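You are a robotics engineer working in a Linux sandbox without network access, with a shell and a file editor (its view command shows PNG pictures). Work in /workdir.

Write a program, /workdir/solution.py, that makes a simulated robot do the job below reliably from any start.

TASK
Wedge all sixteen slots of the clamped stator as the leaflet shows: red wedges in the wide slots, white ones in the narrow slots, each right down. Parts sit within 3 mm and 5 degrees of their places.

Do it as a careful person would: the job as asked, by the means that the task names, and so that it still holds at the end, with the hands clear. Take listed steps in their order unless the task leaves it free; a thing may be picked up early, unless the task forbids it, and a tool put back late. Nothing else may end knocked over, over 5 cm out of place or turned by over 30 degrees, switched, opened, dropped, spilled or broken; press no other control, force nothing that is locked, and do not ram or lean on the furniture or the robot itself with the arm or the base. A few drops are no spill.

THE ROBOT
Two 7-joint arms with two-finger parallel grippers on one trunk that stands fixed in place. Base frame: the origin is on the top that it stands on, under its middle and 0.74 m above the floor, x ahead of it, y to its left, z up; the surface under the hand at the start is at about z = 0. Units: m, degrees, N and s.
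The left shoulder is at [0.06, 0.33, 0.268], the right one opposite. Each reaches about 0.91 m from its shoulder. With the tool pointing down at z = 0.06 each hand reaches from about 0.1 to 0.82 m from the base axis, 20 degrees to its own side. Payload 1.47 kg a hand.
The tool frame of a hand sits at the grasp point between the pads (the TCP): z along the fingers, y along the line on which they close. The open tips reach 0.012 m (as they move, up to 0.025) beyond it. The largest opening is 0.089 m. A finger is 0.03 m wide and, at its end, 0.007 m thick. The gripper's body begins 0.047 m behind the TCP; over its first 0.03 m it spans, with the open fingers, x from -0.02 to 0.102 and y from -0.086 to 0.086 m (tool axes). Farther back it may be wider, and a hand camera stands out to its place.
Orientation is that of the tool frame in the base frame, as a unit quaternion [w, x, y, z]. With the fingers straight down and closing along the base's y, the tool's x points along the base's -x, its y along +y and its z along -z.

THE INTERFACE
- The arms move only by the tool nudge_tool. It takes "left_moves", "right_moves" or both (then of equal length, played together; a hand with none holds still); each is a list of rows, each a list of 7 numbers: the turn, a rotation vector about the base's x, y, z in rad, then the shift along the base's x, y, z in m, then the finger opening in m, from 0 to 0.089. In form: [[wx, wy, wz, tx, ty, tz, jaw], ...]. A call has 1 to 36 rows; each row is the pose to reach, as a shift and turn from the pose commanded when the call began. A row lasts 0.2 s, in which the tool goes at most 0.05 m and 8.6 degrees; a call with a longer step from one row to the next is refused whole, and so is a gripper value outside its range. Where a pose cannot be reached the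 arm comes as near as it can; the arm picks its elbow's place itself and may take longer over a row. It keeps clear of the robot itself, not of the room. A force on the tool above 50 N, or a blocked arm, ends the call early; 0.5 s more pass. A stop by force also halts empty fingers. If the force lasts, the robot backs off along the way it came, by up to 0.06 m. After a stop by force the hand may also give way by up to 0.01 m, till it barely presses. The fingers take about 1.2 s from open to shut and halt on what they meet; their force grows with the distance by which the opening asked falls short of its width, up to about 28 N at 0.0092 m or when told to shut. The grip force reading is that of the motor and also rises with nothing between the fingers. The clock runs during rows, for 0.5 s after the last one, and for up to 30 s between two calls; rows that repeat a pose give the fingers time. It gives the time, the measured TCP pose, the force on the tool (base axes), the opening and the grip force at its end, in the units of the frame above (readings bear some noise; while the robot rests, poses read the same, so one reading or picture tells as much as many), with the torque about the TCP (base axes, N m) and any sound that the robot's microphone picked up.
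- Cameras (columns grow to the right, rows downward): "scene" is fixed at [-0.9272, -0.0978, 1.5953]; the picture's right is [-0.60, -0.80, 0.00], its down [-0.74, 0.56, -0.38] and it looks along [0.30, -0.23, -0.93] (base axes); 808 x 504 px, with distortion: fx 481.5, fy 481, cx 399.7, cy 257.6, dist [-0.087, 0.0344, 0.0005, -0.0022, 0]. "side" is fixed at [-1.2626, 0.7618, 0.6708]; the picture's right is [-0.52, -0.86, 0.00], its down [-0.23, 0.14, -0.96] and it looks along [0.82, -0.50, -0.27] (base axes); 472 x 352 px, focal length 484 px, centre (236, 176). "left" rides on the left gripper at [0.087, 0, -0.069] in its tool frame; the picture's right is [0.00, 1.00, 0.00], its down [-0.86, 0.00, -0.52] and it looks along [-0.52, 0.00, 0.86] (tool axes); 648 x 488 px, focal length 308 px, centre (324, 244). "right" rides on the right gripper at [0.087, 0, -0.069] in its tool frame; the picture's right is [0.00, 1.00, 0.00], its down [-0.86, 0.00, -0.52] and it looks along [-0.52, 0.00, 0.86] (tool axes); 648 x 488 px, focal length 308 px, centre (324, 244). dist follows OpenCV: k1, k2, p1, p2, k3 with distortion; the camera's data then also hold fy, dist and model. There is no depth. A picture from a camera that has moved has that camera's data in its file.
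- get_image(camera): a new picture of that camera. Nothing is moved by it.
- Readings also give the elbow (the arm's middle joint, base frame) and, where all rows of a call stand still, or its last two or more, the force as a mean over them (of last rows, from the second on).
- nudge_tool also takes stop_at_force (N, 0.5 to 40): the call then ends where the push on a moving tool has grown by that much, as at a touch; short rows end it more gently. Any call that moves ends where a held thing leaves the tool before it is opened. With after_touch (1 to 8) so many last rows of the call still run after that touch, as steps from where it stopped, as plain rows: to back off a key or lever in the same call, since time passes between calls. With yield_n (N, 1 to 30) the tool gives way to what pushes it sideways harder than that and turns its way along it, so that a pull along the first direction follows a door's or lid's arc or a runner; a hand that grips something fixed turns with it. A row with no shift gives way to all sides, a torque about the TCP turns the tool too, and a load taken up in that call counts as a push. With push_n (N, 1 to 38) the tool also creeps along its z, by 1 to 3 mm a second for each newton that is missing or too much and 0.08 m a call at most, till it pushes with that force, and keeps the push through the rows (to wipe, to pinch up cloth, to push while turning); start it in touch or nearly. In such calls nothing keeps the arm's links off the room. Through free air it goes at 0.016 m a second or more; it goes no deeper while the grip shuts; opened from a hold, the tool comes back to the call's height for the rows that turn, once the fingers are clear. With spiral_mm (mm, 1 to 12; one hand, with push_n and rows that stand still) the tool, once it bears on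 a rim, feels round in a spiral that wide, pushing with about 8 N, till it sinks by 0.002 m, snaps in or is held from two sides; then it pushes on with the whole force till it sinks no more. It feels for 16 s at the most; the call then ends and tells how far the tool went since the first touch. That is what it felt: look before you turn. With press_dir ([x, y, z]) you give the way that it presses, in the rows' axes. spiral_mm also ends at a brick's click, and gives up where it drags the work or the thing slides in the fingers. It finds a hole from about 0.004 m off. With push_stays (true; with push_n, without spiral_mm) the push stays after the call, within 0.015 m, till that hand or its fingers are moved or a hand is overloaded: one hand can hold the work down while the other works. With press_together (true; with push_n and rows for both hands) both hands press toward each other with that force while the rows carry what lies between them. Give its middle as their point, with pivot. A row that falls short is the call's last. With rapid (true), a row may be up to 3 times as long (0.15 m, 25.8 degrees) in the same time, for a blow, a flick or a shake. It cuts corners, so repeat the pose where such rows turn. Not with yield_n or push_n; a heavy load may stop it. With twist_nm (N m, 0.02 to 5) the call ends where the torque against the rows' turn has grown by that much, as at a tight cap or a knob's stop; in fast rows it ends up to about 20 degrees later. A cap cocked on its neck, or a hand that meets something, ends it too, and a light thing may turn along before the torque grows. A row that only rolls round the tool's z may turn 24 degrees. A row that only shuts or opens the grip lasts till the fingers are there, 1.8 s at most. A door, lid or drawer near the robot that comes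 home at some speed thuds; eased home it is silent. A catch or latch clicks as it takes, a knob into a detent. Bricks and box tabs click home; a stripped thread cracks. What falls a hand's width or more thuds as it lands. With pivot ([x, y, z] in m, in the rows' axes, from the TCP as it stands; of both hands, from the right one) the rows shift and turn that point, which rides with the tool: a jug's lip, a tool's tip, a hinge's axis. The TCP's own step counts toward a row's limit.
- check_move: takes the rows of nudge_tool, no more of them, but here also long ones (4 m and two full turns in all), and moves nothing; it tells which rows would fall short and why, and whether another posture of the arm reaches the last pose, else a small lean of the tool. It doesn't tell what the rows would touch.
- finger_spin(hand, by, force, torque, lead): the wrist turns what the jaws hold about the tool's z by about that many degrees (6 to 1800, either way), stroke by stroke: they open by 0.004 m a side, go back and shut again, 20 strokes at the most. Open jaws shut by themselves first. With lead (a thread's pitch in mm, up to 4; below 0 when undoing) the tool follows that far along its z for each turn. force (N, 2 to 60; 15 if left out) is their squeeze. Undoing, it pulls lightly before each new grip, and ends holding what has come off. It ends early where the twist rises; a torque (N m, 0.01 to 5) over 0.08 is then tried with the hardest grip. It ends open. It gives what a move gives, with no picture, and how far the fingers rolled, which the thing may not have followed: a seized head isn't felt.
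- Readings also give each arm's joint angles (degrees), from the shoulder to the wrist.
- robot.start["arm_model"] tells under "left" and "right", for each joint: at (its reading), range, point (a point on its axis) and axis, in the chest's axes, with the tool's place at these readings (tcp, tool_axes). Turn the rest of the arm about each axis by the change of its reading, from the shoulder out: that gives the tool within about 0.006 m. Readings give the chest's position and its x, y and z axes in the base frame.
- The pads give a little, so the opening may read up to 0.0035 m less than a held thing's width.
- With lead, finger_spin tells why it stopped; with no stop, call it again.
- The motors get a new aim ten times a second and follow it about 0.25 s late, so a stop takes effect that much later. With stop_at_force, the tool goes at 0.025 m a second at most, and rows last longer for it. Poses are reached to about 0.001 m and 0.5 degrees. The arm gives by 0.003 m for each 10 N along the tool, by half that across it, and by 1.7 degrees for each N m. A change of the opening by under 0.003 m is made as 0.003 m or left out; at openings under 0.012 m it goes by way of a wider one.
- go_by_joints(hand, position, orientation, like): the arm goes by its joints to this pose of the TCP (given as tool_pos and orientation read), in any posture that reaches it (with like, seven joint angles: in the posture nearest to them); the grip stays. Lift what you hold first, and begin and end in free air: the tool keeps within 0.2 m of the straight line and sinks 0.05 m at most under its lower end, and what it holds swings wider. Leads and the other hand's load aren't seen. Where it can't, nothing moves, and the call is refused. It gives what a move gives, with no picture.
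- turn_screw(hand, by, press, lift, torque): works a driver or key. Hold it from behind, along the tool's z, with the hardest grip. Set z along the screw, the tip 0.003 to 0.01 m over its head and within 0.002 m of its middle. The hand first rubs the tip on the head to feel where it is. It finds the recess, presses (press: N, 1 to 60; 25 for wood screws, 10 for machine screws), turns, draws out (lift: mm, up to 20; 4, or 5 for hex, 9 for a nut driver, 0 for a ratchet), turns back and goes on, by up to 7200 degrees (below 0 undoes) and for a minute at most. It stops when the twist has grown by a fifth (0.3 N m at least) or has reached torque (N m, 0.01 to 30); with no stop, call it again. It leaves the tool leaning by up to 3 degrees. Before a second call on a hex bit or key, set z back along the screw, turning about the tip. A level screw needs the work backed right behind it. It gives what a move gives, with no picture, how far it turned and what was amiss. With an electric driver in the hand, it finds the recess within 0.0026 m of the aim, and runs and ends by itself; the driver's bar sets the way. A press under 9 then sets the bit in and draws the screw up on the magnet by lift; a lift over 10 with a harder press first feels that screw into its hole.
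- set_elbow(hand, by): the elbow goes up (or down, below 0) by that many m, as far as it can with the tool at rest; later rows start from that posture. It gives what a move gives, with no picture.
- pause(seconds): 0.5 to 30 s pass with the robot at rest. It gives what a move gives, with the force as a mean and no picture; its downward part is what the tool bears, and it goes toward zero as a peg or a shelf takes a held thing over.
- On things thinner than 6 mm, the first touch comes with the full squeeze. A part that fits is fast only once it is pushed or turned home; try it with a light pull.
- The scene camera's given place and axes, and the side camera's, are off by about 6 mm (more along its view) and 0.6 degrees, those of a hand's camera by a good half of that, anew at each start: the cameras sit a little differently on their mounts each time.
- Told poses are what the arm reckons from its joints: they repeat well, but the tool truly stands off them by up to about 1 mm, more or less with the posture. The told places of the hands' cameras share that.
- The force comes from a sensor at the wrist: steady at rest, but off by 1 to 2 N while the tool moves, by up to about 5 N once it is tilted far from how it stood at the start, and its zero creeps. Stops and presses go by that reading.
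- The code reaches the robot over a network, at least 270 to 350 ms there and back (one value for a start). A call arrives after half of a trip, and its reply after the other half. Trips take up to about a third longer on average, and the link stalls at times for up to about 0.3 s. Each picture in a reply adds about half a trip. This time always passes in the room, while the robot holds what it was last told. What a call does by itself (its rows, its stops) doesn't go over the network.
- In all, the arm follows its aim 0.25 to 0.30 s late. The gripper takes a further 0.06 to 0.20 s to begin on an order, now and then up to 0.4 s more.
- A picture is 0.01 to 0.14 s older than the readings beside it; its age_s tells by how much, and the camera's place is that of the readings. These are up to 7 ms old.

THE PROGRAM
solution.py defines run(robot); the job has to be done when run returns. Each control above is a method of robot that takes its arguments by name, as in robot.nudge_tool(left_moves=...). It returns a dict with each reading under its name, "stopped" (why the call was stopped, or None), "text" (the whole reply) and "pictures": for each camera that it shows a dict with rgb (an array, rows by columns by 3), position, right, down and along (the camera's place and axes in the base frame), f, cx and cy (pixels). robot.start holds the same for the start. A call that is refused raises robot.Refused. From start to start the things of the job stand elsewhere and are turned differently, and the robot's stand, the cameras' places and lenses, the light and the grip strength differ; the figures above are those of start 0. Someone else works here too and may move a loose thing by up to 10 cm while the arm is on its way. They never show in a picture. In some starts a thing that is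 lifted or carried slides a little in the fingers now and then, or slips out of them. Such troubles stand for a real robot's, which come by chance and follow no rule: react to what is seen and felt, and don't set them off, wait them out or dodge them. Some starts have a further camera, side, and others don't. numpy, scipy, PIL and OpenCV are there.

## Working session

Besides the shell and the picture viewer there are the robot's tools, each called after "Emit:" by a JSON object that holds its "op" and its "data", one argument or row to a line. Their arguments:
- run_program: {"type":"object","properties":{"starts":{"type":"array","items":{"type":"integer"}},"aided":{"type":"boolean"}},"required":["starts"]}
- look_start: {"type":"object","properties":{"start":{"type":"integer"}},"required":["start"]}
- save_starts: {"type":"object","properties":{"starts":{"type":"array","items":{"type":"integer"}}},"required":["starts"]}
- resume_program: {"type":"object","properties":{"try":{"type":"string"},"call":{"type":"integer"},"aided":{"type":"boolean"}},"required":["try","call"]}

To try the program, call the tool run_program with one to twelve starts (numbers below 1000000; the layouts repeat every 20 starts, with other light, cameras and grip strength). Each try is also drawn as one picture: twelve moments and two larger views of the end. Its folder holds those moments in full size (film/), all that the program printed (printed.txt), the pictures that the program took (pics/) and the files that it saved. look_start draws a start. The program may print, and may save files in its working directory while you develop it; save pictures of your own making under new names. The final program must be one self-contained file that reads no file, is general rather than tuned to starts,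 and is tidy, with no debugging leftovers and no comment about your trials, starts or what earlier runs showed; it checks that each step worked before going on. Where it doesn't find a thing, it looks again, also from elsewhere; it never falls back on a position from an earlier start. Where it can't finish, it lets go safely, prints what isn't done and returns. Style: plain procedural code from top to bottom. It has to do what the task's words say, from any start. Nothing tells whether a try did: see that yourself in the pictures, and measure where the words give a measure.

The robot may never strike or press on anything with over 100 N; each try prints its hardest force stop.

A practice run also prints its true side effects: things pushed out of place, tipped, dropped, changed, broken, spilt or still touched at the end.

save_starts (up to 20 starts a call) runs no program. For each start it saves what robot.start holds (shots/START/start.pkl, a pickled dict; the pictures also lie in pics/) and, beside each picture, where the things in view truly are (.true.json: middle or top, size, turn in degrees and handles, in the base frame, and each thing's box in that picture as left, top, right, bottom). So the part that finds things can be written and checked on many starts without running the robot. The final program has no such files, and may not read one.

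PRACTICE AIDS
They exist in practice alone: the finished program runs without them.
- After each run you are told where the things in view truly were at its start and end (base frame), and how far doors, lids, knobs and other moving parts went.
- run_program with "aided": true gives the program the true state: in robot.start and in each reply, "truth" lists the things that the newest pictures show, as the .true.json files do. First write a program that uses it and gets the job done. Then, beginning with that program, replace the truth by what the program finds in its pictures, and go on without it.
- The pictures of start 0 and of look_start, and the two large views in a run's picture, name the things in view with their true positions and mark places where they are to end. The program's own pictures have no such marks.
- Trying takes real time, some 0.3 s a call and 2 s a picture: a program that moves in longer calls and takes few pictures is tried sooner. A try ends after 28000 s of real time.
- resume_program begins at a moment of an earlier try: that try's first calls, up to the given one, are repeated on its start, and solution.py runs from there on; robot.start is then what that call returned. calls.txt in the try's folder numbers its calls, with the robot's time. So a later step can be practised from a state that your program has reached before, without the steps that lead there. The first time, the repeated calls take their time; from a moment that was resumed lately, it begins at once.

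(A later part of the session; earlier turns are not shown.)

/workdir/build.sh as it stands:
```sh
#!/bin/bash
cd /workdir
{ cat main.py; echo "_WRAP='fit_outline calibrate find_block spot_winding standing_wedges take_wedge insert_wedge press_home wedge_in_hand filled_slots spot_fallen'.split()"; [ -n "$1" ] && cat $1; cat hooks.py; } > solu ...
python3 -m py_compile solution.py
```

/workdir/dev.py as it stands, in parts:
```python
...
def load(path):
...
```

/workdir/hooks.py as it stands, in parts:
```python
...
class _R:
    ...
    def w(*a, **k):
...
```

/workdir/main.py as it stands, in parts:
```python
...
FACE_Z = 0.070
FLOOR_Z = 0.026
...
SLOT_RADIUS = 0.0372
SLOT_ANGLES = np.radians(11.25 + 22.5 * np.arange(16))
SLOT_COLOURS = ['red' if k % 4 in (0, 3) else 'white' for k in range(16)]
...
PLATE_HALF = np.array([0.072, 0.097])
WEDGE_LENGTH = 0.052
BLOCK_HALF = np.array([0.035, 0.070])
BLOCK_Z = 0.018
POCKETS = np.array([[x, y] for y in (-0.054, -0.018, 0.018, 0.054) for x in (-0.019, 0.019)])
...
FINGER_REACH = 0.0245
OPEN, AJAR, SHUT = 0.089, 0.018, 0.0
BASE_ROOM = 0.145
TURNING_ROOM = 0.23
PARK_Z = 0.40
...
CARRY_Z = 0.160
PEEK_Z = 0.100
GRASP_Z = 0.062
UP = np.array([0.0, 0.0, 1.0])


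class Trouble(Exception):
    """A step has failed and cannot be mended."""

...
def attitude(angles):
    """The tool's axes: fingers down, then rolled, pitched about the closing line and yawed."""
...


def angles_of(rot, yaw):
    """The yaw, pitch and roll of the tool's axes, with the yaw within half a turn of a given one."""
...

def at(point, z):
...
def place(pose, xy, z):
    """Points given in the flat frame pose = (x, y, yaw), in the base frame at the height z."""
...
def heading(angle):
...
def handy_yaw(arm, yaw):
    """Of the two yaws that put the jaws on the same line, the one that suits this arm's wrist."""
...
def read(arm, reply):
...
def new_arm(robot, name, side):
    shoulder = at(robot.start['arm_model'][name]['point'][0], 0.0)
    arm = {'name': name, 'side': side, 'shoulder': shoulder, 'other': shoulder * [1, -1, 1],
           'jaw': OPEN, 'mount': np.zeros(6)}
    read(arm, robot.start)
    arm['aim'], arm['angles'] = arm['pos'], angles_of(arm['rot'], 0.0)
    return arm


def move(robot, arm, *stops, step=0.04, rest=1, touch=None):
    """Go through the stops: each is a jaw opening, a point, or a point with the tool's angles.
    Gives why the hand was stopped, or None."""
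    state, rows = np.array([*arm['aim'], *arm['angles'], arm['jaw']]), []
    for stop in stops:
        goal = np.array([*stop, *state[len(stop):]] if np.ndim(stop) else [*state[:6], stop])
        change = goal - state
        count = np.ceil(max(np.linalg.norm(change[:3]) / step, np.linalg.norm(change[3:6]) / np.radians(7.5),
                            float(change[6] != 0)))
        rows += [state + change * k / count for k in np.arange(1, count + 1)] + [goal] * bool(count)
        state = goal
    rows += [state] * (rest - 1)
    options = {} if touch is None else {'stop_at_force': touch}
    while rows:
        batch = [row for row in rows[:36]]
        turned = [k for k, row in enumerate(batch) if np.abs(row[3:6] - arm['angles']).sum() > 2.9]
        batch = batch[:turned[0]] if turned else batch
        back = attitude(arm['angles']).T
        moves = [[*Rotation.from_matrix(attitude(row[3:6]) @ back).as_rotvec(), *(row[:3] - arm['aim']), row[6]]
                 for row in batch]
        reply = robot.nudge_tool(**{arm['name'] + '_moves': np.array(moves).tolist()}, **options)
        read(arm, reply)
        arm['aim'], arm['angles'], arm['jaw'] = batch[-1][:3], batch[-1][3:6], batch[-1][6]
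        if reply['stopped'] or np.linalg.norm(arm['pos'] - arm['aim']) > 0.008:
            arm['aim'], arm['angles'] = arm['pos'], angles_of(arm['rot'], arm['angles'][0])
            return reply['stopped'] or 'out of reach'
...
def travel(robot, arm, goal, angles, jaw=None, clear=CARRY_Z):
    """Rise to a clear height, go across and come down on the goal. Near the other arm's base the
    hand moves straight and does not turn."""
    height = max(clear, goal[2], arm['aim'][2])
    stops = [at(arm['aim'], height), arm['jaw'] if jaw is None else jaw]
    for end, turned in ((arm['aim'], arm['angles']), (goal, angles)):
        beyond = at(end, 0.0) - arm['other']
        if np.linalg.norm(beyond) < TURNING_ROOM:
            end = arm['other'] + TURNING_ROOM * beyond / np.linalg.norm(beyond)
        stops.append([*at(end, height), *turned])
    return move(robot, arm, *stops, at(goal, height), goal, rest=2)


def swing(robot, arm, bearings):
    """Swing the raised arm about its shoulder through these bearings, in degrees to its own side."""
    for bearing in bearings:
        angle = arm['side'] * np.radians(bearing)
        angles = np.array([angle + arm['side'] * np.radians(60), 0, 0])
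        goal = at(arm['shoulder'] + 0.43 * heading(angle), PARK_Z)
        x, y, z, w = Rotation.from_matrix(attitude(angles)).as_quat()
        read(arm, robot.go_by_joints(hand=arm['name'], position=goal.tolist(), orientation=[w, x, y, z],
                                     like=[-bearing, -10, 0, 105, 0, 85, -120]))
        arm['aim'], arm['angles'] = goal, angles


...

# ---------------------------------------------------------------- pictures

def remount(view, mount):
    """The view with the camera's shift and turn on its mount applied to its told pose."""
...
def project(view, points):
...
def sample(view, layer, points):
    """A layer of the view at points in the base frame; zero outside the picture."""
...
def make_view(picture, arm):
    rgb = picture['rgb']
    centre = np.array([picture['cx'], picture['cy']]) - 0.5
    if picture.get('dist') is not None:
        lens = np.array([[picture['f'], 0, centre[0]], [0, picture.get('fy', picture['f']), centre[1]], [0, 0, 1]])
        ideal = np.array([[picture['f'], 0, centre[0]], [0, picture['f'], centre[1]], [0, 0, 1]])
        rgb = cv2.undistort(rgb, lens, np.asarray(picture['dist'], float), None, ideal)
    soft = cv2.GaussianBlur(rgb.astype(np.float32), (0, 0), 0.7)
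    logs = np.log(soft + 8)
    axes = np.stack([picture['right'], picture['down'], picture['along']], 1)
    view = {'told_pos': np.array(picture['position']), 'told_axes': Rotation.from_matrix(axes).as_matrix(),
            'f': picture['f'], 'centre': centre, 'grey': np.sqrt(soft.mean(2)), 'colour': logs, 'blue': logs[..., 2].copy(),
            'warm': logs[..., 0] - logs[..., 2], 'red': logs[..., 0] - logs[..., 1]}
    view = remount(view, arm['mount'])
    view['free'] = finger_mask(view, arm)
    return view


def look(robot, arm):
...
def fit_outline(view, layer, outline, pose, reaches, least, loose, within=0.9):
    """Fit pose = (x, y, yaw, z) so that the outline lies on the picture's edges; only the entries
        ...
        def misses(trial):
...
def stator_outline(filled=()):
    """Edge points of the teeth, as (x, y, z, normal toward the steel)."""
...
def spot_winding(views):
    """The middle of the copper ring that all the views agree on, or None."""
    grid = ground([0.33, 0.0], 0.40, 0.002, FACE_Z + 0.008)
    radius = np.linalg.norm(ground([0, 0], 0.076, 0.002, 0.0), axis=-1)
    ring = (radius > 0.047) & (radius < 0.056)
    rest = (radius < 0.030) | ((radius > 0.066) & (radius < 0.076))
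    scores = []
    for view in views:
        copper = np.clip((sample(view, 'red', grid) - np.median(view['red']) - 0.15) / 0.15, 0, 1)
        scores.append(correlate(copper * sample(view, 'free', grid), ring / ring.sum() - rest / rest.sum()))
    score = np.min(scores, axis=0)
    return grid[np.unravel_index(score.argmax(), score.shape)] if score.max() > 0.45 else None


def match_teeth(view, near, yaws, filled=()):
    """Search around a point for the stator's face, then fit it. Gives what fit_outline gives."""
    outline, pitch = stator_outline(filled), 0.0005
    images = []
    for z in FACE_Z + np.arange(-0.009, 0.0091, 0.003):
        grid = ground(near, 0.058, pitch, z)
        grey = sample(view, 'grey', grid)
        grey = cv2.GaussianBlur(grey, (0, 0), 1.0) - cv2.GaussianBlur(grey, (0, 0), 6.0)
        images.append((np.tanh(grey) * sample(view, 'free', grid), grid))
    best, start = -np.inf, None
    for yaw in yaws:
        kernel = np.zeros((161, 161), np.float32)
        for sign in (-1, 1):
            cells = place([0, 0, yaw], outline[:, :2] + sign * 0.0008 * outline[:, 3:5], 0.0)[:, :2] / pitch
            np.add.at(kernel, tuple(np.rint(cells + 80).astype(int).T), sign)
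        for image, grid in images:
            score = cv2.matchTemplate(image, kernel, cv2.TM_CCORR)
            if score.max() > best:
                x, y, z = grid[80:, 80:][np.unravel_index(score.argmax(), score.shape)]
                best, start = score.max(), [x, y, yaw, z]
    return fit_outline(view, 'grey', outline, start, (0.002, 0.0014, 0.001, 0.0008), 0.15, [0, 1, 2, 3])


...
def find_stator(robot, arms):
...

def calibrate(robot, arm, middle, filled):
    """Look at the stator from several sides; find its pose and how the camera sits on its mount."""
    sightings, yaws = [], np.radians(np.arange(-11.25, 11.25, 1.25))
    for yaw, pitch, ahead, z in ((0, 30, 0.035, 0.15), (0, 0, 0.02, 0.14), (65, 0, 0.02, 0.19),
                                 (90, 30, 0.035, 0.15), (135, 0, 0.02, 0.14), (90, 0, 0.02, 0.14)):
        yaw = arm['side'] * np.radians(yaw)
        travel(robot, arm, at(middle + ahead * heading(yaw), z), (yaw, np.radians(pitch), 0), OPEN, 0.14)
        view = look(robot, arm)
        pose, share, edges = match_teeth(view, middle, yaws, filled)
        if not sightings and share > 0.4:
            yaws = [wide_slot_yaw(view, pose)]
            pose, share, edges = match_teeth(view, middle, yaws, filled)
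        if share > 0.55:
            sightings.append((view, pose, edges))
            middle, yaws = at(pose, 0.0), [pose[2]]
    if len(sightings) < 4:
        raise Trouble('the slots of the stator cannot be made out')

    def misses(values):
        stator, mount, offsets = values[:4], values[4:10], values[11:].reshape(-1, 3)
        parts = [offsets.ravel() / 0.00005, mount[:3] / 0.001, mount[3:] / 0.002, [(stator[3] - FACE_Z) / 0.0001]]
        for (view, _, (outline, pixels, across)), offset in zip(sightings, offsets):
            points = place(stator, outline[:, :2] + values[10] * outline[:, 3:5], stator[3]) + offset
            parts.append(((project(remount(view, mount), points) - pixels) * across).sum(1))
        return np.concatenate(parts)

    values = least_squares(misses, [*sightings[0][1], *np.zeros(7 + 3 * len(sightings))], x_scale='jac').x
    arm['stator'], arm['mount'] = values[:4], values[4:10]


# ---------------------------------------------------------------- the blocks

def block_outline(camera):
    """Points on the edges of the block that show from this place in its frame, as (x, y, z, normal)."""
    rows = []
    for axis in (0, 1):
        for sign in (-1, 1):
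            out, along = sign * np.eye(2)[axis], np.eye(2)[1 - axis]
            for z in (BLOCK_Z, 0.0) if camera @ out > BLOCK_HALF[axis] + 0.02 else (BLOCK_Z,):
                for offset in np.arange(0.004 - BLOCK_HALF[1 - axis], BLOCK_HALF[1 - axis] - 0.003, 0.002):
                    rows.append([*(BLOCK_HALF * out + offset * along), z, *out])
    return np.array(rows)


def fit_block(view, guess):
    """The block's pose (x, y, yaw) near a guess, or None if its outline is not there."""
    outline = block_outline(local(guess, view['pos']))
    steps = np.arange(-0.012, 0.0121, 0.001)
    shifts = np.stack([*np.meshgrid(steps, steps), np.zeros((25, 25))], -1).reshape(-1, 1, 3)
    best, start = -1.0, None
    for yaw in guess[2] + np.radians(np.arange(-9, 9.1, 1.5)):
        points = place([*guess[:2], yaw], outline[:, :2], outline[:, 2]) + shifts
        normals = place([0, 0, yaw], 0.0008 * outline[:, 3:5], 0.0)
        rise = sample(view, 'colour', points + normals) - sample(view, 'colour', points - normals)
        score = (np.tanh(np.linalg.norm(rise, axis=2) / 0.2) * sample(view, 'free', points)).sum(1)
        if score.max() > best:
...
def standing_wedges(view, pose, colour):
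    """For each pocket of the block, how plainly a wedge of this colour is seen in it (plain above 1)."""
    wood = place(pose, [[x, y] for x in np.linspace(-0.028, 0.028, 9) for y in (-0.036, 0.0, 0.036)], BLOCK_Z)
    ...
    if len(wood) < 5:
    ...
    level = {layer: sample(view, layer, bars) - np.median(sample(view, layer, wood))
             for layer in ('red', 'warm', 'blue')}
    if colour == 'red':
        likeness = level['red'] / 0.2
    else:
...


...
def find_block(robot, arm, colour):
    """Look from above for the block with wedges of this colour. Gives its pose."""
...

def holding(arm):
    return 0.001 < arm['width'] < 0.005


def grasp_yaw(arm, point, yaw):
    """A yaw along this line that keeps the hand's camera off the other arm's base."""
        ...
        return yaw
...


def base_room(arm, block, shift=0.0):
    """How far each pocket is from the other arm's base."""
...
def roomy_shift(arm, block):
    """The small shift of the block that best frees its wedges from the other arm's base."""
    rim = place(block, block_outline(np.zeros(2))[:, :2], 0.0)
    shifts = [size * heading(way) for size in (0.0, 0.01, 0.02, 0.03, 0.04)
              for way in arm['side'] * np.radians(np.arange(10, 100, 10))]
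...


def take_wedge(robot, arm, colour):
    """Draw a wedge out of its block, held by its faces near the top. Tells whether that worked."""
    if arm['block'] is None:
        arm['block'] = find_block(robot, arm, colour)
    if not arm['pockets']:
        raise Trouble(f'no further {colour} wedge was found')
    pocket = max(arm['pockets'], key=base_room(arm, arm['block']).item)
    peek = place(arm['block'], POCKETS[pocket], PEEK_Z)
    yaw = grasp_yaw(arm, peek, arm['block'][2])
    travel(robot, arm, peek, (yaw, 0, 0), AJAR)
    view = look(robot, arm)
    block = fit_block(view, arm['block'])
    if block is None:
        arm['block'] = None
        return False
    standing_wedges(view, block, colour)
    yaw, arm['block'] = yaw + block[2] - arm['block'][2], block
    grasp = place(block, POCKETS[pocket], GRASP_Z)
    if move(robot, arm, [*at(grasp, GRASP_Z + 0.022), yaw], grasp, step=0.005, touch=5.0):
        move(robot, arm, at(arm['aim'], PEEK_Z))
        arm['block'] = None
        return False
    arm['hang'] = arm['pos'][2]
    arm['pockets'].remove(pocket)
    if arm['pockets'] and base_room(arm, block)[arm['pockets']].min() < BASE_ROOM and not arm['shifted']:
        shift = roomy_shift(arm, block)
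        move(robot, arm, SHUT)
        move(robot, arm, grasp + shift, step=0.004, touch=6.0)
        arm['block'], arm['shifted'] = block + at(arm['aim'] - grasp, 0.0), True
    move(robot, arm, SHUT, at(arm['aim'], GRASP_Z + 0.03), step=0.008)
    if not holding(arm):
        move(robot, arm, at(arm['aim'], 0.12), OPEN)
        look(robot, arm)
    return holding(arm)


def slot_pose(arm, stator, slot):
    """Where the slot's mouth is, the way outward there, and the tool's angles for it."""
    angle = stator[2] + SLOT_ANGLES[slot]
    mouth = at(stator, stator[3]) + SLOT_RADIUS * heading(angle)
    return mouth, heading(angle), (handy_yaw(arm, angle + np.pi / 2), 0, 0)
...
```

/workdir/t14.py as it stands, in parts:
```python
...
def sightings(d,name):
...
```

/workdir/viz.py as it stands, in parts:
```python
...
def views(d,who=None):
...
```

View /workdir/view/a.png

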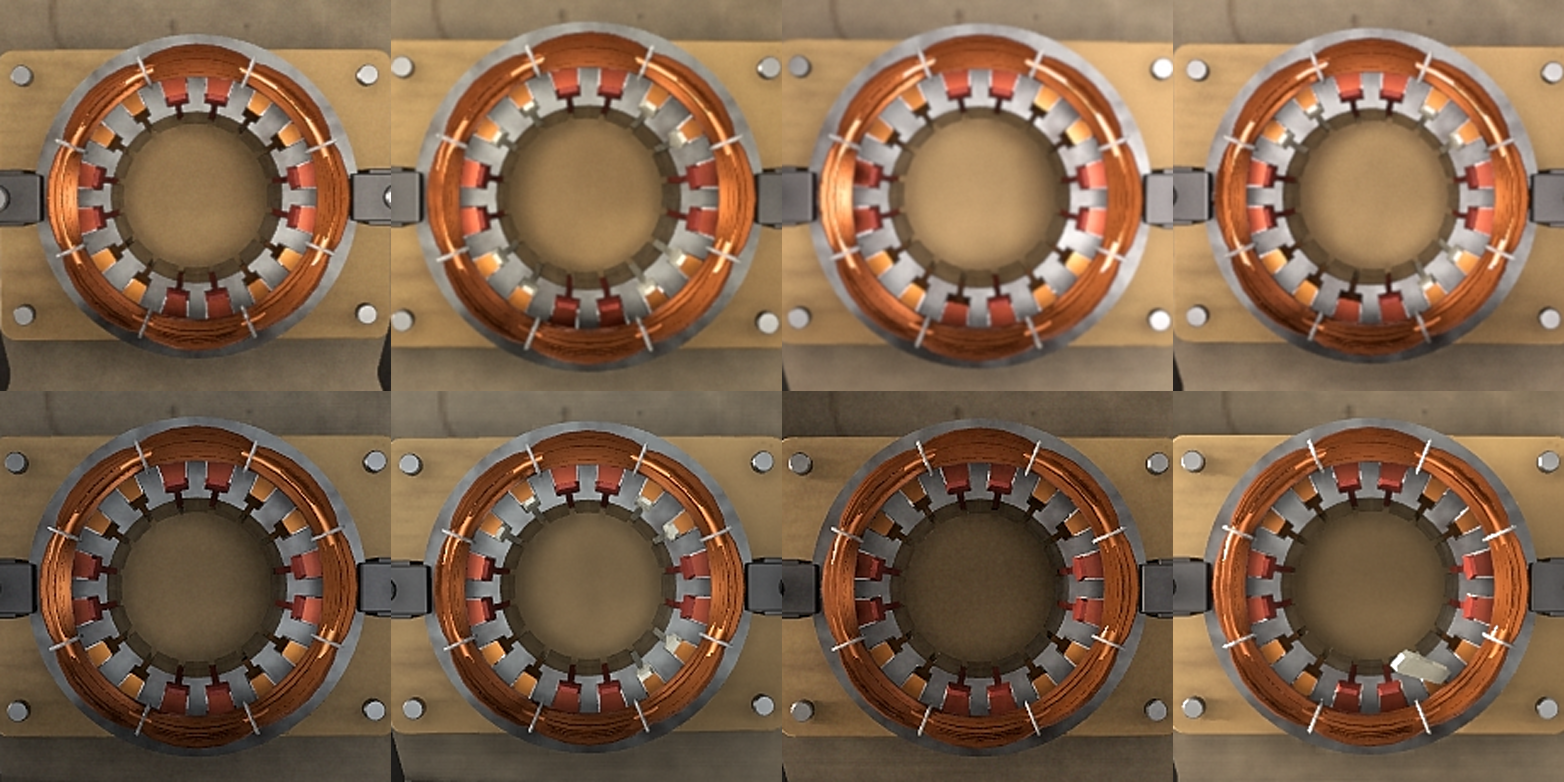

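```bash
cd /workdir && cat > t16.py <<'EOF'
from viz import *
import collections
R=collections.defaultdict(list)
for d in sorted(glob.glob('runs/01[03]_*')):
    cal={}
    for f in views(d,'take_wedge'):
        a=pickle.load(open(f,'rb'))[1]; cal[a['name']]=a
    seen=set()
    for f in views(d,'run calibrate'):
        pic,arm,truth,who=pickle.load(open(f,'rb'))
        if arm['name'] not in cal: continue
        if who=='calibrate':
            if arm['name'] in seen: continue
            seen.add(arm['name'])
        arm['mount']=cal[arm['name']]['mount']; st=cal[arm['name']]['stator']
        v=M.make_view(pic,arm)
        st,sh,_=M.fit_outline(v,'grey',M.stator_outline(range(16)),st,(0.0014,0.001,0.0008),0.15,[0,1])
        ws=[np.array(t['centre']) for t in truth if t['name'].endswith('wedge') and abs(t['centre'][2]-.052)<.002]
        steel=np.median(M.sample(v,'colour',M.place(st,[.0385*M.heading(a+np.pi/16)[:2] for a in M.SLOT_ANGLES],st[3])),0)
        for k,a in enumerate(M.SLOT_ANGLES):
            fr=[*st[:2],st[2]+a]
            full=any(np.linalg.norm(w[:2]-M.place(fr,[.0372,0],0)[:2])<.004 for w in ws)
            top=M.sample(v,'colour',M.place(fr,[[.0372,y] for y in (-.0015,0,.0015)],st[3]+.008)).mean(0)-steel
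            mouth=M.sample(v,'colour',M.place(fr,[[.0373,y] for y in (-.0015,0,.0015)],st[3])).mean(0)-steel
            R[M.SLOT_COLOURS[k],full].append([*top,top[0]-2*top[1]+top[2],*mouth,mouth[0]-2*mouth[1]+mouth[2],mouth[0]-mouth[1]])
for k,v in R.items():
    v=np.array(v);print(k,len(v));print(np.percentile(v,[0,2,50,98,100],axis=0))
EOF
python3 t16.py
```

```text
('red', False) 138
[[-1.59 -1.96 -2.32 -0.07 -1.77 -2.22 -2.36 -0.09  0.  ]
 [-1.01 -1.7  -2.17 -0.06 -1.38 -2.05 -2.32 -0.07  0.01]
 [-0.49 -1.21 -1.59  0.3  -1.09 -1.61 -2.08  0.03  0.51]
 [ 0.   -0.05 -0.13  0.52  0.02  0.01 -0.06  0.4   0.64]
 [ 0.1   0.1   0.04  0.57  0.09  0.09  0.02  0.78  0.86]]
('white', False) 275
[[-0.89 -1.26 -1.95 -0.34 -1.46 -1.94 -2.39 -0.26  0.  ]
 [-0.74 -1.19 -1.87 -0.3  -1.31 -1.73 -2.26 -0.23  0.24]
 [-0.36 -0.8  -1.39 -0.18 -0.96 -1.39 -1.96 -0.15  0.43]
 [ 0.03 -0.28 -0.7   0.08 -0.67 -1.08 -1.6   0.08  0.49]
 [ 0.09  0.09  0.03  0.18  0.09  0.09  0.02  0.31  0.51]]
('red', True) 198
[[-0.31 -1.02 -1.16  0.49 -0.83 -1.79 -2.01  0.6   0.72]
 [-0.23 -0.95 -1.08  0.54 -0.71 -1.61 -1.79  0.61  0.75]
 [ 0.03 -0.67 -0.79  0.6  -0.39 -1.23 -1.38  0.67  0.83]
 [ 0.37 -0.43 -0.58  0.65  0.56 -0.24 -0.4   0.76  0.94]
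 [ 0.39 -0.4  -0.53  0.66  0.62 -0.17 -0.35  0.78  0.96]]
('white', True) 61
[[ 0.11  0.1   0.01 -0.08 -0.33 -0.37 -0.47 -0.09 -0.01]
 [ 0.15  0.11  0.04 -0.06 -0.33 -0.36 -0.47 -0.09 -0.  ]
 [ 0.3   0.28  0.22 -0.04 -0.03 -0.05 -0.15 -0.06  0.03]
 [ 0.56  0.53  0.45 -0.01  0.47  0.45  0.34 -0.04  0.05]
 [ 0.56  0.54  0.46 -0.01  0.5   0.47  0.41 -0.04  0.06]]
```

```bash
cd /workdir && cp main.py main_v2.py && python3 - <<'EOF'
s=open('main.py').read()
def rep(a,b):
    global s
    assert s.count(a)==1,(s.count(a),a)
    s=s.replace(a,b)
rep("BASE_ROOM = 0.145","BASE_ROOM = 0.14")
rep("""           'jaw': OPEN, 'mount': np.zeros(6)}""","""           'jaw': OPEN, 'parked': False, 'mount': np.zeros(6)}""")
rep('''def move(robot, arm, *stops''','''def holding(arm):
    return arm['jaw'] == SHUT and arm['width'] > 0.001


def move(robot, arm, *stops''')
rep("""        batch = [row for row in rows[:36]]
        turned = [k for k, row in enumerate(batch) if np.abs(row[3:6] - arm['angles']).sum() > 2.9]
        batch = batch[:turned[0]] if turned else batch
""","""        batch = rows[:next((k for k, row in enumerate(rows[:36]) if np.abs(row[3:6] - arm['angles']).sum() > 2.9), 36)]
""")
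rep("""    return move(robot, arm, *stops, at(goal, height), goal, rest=2)
""","""    loaded = holding(arm)
    stopped = move(robot, arm, *stops, at(goal, height), goal, rest=2)
    if stopped and loaded == holding(arm):
        raise Trouble(f"the {arm['name']} arm was stopped on its way ({stopped})")
""")
a=s.index('def swing('); b=s.index('# ---------------------------------------------------------------- pictures')
s=s[:a]+'''def swing(robot, arm, *bearings):
    """Raise the hand and swing the arm, elbow up, through these bearings in degrees to its own side."""
    move(robot, arm, at(arm['aim'], PARK_Z))
    for bearing in bearings:
        angle = arm['side'] * np.radians(bearing)
        angles = np.array([angle + arm['side'] * np.radians(60), 0, 0])
        goal = at(arm['shoulder'] + 0.43 * heading(angle), PARK_Z)
        x, y, z, w = Rotation.from_matrix(attitude(angles)).as_quat()
        try:
            read(arm, robot.go_by_joints(hand=arm['name'], position=goal.tolist(), orientation=[w, x, y, z],
                                         like=[-bearing, -10, 0, 105, 0, 85, -120]))
        except robot.Refused as refusal:
            raise Trouble(f"the {arm['name']} arm cannot swing round ({refusal})")
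        arm['aim'], arm['angles'] = arm['pos'], angles_of(arm['rot'], angles[0])


def park(robot, arm):
    """Take the arm round to the back, where its shoulder leaves the other one most room."""
    if not arm['parked']:
        swing(robot, arm, 0, 65, 135)
        arm['parked'] = True


def unpark(robot, arm):
    if arm['parked']:
        arm['parked'] = False
        swing(robot, arm, 65, 0)
        travel(robot, arm, at(arm['stator'], PARK_Z), (0, 0, 0))


'''+s[b:]
rep("""            'f': picture['f'], 'centre': centre, 'grey': np.sqrt(soft.mean(2)), 'colour': logs, 'blue': logs[..., 2].copy(),
            'warm': logs[..., 0] - logs[..., 2], 'red': logs[..., 0] - logs[..., 1]}""",
"""            'f': picture['f'], 'centre': centre, 'grey': np.sqrt(soft.mean(2)), 'colour': logs}
    for layer, weights in LAYERS.items():
        view[layer] = logs @ np.float32(weights)""")
rep("""UP = np.array([0.0, 0.0, 1.0])
""","""UP = np.array([0.0, 0.0, 1.0])

# Layers of a picture, as weights on the logarithms of its red, green and blue.
LAYERS = {'blue': (0, 0, 1), 'warm': (1, 0, -1), 'copper': (1, -1, 0), 'ruby': (1, -2, 1)}
""")
rep("""(sample(view, 'red', grid) - np.median(view['red']) - 0.15)""","""(sample(view, 'copper', grid) - np.median(view['copper']) - 0.15)""")
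rep("""for layer in ('red', 'warm', 'blue')}""","""for layer in ('copper', 'warm', 'blue')}""")
rep("""level['red'] / 0.2""","""level['copper'] / 0.2""")
rep("def calibrate(robot, arm, middle, filled):","def calibrate(robot, arm, middle):")
s=s.replace("match_teeth(view, middle, yaws, filled)","match_teeth(view, middle, yaws)")
rep("def match_teeth(view, near, yaws, filled=()):","def match_teeth(view, near, yaws):")
rep("outline, pitch = stator_outline(filled), 0.0005","outline, pitch = stator_outline(), 0.0005")
a=s.index("    def misses(values):\n        stator, mount, offsets"); b=s.index('# ---------------------------------------------------------------- the blocks')
s=s[:a]+'''    def misses(values):
        stator, mount, bloom, wobbles = values[:4], values[4:10], values[10], values[11:].reshape(-1, 6)
        parts = [(wobbles / np.repeat([0.00025, 0.002], 3)).ravel(), mount / np.repeat([0.0035, 0.006], 3),
                 [(stator[3] - FACE_Z) / 0.0004]]
        for (view, _, (outline, pixels, across)), wobble in zip(sightings, wobbles):
            points = place(stator, outline[:, :2] + bloom * outline[:, 3:5], stator[3])
            parts.append(((project(remount(view, mount + wobble), points) - pixels) * across).sum(1))
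        return np.concatenate(parts)

    values = least_squares(misses, [*sightings[0][1], *np.zeros(7 + 6 * len(sightings))], x_scale='jac').x
    arm['stator'], arm['mount'] = values[:4], values[4:10]


def refit_stator(view, arm, filled):
    """The stator's pose as this view shows it, which takes out the arm's error in this posture."""
    stator, share, _ = fit_outline(view, 'grey', stator_outline(filled), arm['stator'],
                                   (0.0014, 0.001, 0.0008), 0.15, [0, 1])
    return stator if share > 0.3 else arm['stator']


def filled_slots(robot, arm):
    """Look down on the stator. Gives the slots whose mouths show a wedge of their colour."""
    yaw = arm['side'] * np.radians(45)
    travel(robot, arm, at(arm['stator'], 0.15) + 0.04 * heading(yaw), (yaw, np.radians(30), 0), OPEN)
    view = look(robot, arm)
    stator = refit_stator(view, arm, range(16))
    teeth = place(stator, [0.0385 * heading(angle + np.pi / 16)[:2] for angle in SLOT_ANGLES], stator[3])
    filled = set()
    for slot, angle in enumerate(SLOT_ANGLES):
        layer, least = ('ruby', 0.45) if SLOT_COLOURS[slot] == 'red' else ('blue', -1.0)
        mouth = place([*stator[:2], stator[2] + angle], [[SLOT_RADIUS, y] for y in (-0.0015, 0, 0.0015)], stator[3])
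        if sample(view, layer, mouth).mean() - np.median(sample(view, layer, teeth)) > least:
            filled.add(slot)
    return filled


'''+s[b:]
a=s.index("def holding(arm):\n    return 0.001"); b=s.index('def grasp_yaw')
s=s[:a]+s[b:]
rep("for size in (0.0, 0.01, 0.02, 0.03, 0.04)","for size in (0.0, 0.01, 0.018, 0.026, 0.035)")
a=s.index("def take_wedge(")
s=s[:a]+'''def take_wedge(robot, arm, colour):
    """Draw a wedge out of its block, held by its faces near the top. The hand may come up empty."""
    if arm['block'] is None:
        arm['block'] = find_block(robot, arm, colour)
    pocket = max(arm['pockets'], key=base_room(arm, arm['block']).item)
    peek = place(arm['block'], POCKETS[pocket], PEEK_Z)
    yaw = grasp_yaw(arm, peek, arm['block'][2])
    travel(robot, arm, peek, (yaw, 0, 0), AJAR)
    block = fit_block(look(robot, arm), arm['block'])
    if block is None:
        arm['block'] = None
        return
    yaw, arm['block'] = yaw + block[2] - arm['block'][2], block
    grasp = place(block, POCKETS[pocket], GRASP_Z)
    if move(robot, arm, [*at(grasp, GRASP_Z + 0.022), yaw], grasp, step=0.005, touch=5.0):
        move(robot, arm, at(arm['aim'], PEEK_Z))
        arm['block'] = None
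        return
    move(robot, arm, SHUT, rest=2)
    if not holding(arm):
        arm['pockets'].remove(pocket)
    elif base_room(arm, block)[arm['pockets']].min() < BASE_ROOM and not arm['shifted']:
        move(robot, arm, grasp + roomy_shift(arm, block), step=0.004, touch=6.0)
        arm['block'], arm['shifted'] = block + at(arm['aim'] - grasp, 0.0), True
        move(robot, arm, AJAR)
    else:
        arm['hang'], arm['source'] = arm['pos'][2], [*grasp, yaw, 0, 0]
        move(robot, arm, at(grasp, GRASP_Z + 0.03), step=0.008)
        if holding(arm):
            arm['pockets'].remove(pocket)


def put_back(robot, arm):
    """Lower the held wedge to where it came from and let it go."""
    point, angles = np.array(arm['source'][:3]), arm['source'][3:]
    travel(robot, arm, point + 0.03 * UP, angles)
    move(robot, arm, point + 0.001 * UP, step=0.004, touch=4.0)
    move(robot, arm, AJAR, at(point, CARRY_Z))


def slot_pose(arm, stator, slot):
    """Where the slot's mouth is, the way outward there, and the tool's angles for it."""
    angle = stator[2] + SLOT_ANGLES[slot]
    mouth = at(stator, stator[3]) + SLOT_RADIUS * heading(angle)
    return mouth, heading(angle), (handy_yaw(arm, angle + np.pi / 2), 0, 0)


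def insert_wedge(robot, arm, slot, filled):
    """Lead the held wedge into the slot and let it slide down. Tells whether it went in."""
    mouth, out, angles = slot_pose(arm, arm['stator'], slot)
    touching = mouth[2] + arm['hang']
    travel(robot, arm, at(mouth, touching + 0.014), angles)
    if not holding(arm):
        return False
    mouth, out, angles = slot_pose(arm, refit_stator(look(robot, arm), arm, filled), slot)
    above, deep = touching + 0.005, max(touching - 0.020, WINDING_Z + FINGER_REACH + 0.002)
    for radial, sideways in SEARCH:
        aim = mouth + 0.001 * (radial * out + sideways * np.cross(UP, out))
        move(robot, arm, at(aim, above), at(aim, deep), step=0.003, touch=5.0)
        if holding(arm) and deep + 0.004 < arm['pos'][2] < touching - 0.005:
            move(robot, arm, at(aim, deep), step=0.003, touch=12.0)
        if not holding(arm):
            return False
        if arm['pos'][2] < deep + 0.008:
            move(robot, arm, 0.013, at(arm['aim'], touching + 0.004), step=0.008)
            return True
        above = max(above, arm['pos'][2] + 0.005)
        move(robot, arm, at(arm['aim'], above))
    put_back(robot, arm)
    return False


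def press_home(robot, arm, slot):
    """Feel with the shut fingertips that the wedge is right down, and push it if it is not."""
    mouth, out, _ = slot_pose(arm, arm['stator'], slot)
    home = mouth[2] - FACE_Z + FLOOR_Z + WEDGE_LENGTH + FINGER_REACH
    above = mouth - 0.0038 * out
    move(robot, arm, SHUT, at(above, arm['aim'][2]), at(above, home - 0.004), step=0.005, touch=5.0)
    if arm['pos'][2] > home + 0.0015:
        move(robot, arm, at(above, home - 0.004), step=0.004, touch=15.0)
    if arm['pos'][2] > home + 0.003:
        raise Trouble(f'the wedge in slot {slot} does not go right down')


def wedge_slots(robot, arm, helper, colour, filled):
    arm['block'], arm['pockets'], arm['shifted'] = None, list(range(8)), False
    slots = [slot for slot in range(16) if SLOT_COLOURS[slot] == colour]
    park(robot, helper)
    unpark(robot, arm)
    for _ in range(24):
        empty = [slot for slot in slots if slot not in filled]
        if not empty or not arm['pockets']:
            break
        take_wedge(robot, arm, colour)
        if holding(arm) and insert_wedge(robot, arm, empty[0], filled):
            press_home(robot, arm, empty[0])
            filled.add(empty[0])
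    filled_slots(robot, arm)


def run(robot):
    right, left = new_arm(robot, 'right', -1), new_arm(robot, 'left', 1)
    filled = set()
    for arm in (left, right):
        swing(robot, arm, 0)
    middle = find_stator(robot, (right, left))
    swing(robot, right, 0)
    calibrate(robot, left, middle)
    park(robot, left)
    calibrate(robot, right, middle)
    for arm, helper, colour in ((right, left, 'red'), (left, right, 'white')):
        try:
            wedge_slots(robot, arm, helper, colour, filled)
        except Trouble as trouble:
            print('Not done:', trouble)
    park(robot, left)
    print('Slots wedged:', len(filled), 'of 16')
'''
rep("""WEDGE_LENGTH = 0.052
""","""WINDING_Z = 0.082
WEDGE_LENGTH = 0.052
""")
rep("""# Layers of a picture""","""# Where a wedge's tip feels for its slot: outward and sideways of where it is seen (mm).
SEARCH = ((0, 0), (0, 2), (0, -2), (-1, 0), (1, 0), (0, 4), (0, -4), (0, 6.5), (0, -6.5))

# Layers of a picture""")
open('main.py','w').write(s)
EOF
./build.sh && echo ok
```

```text
ok
```

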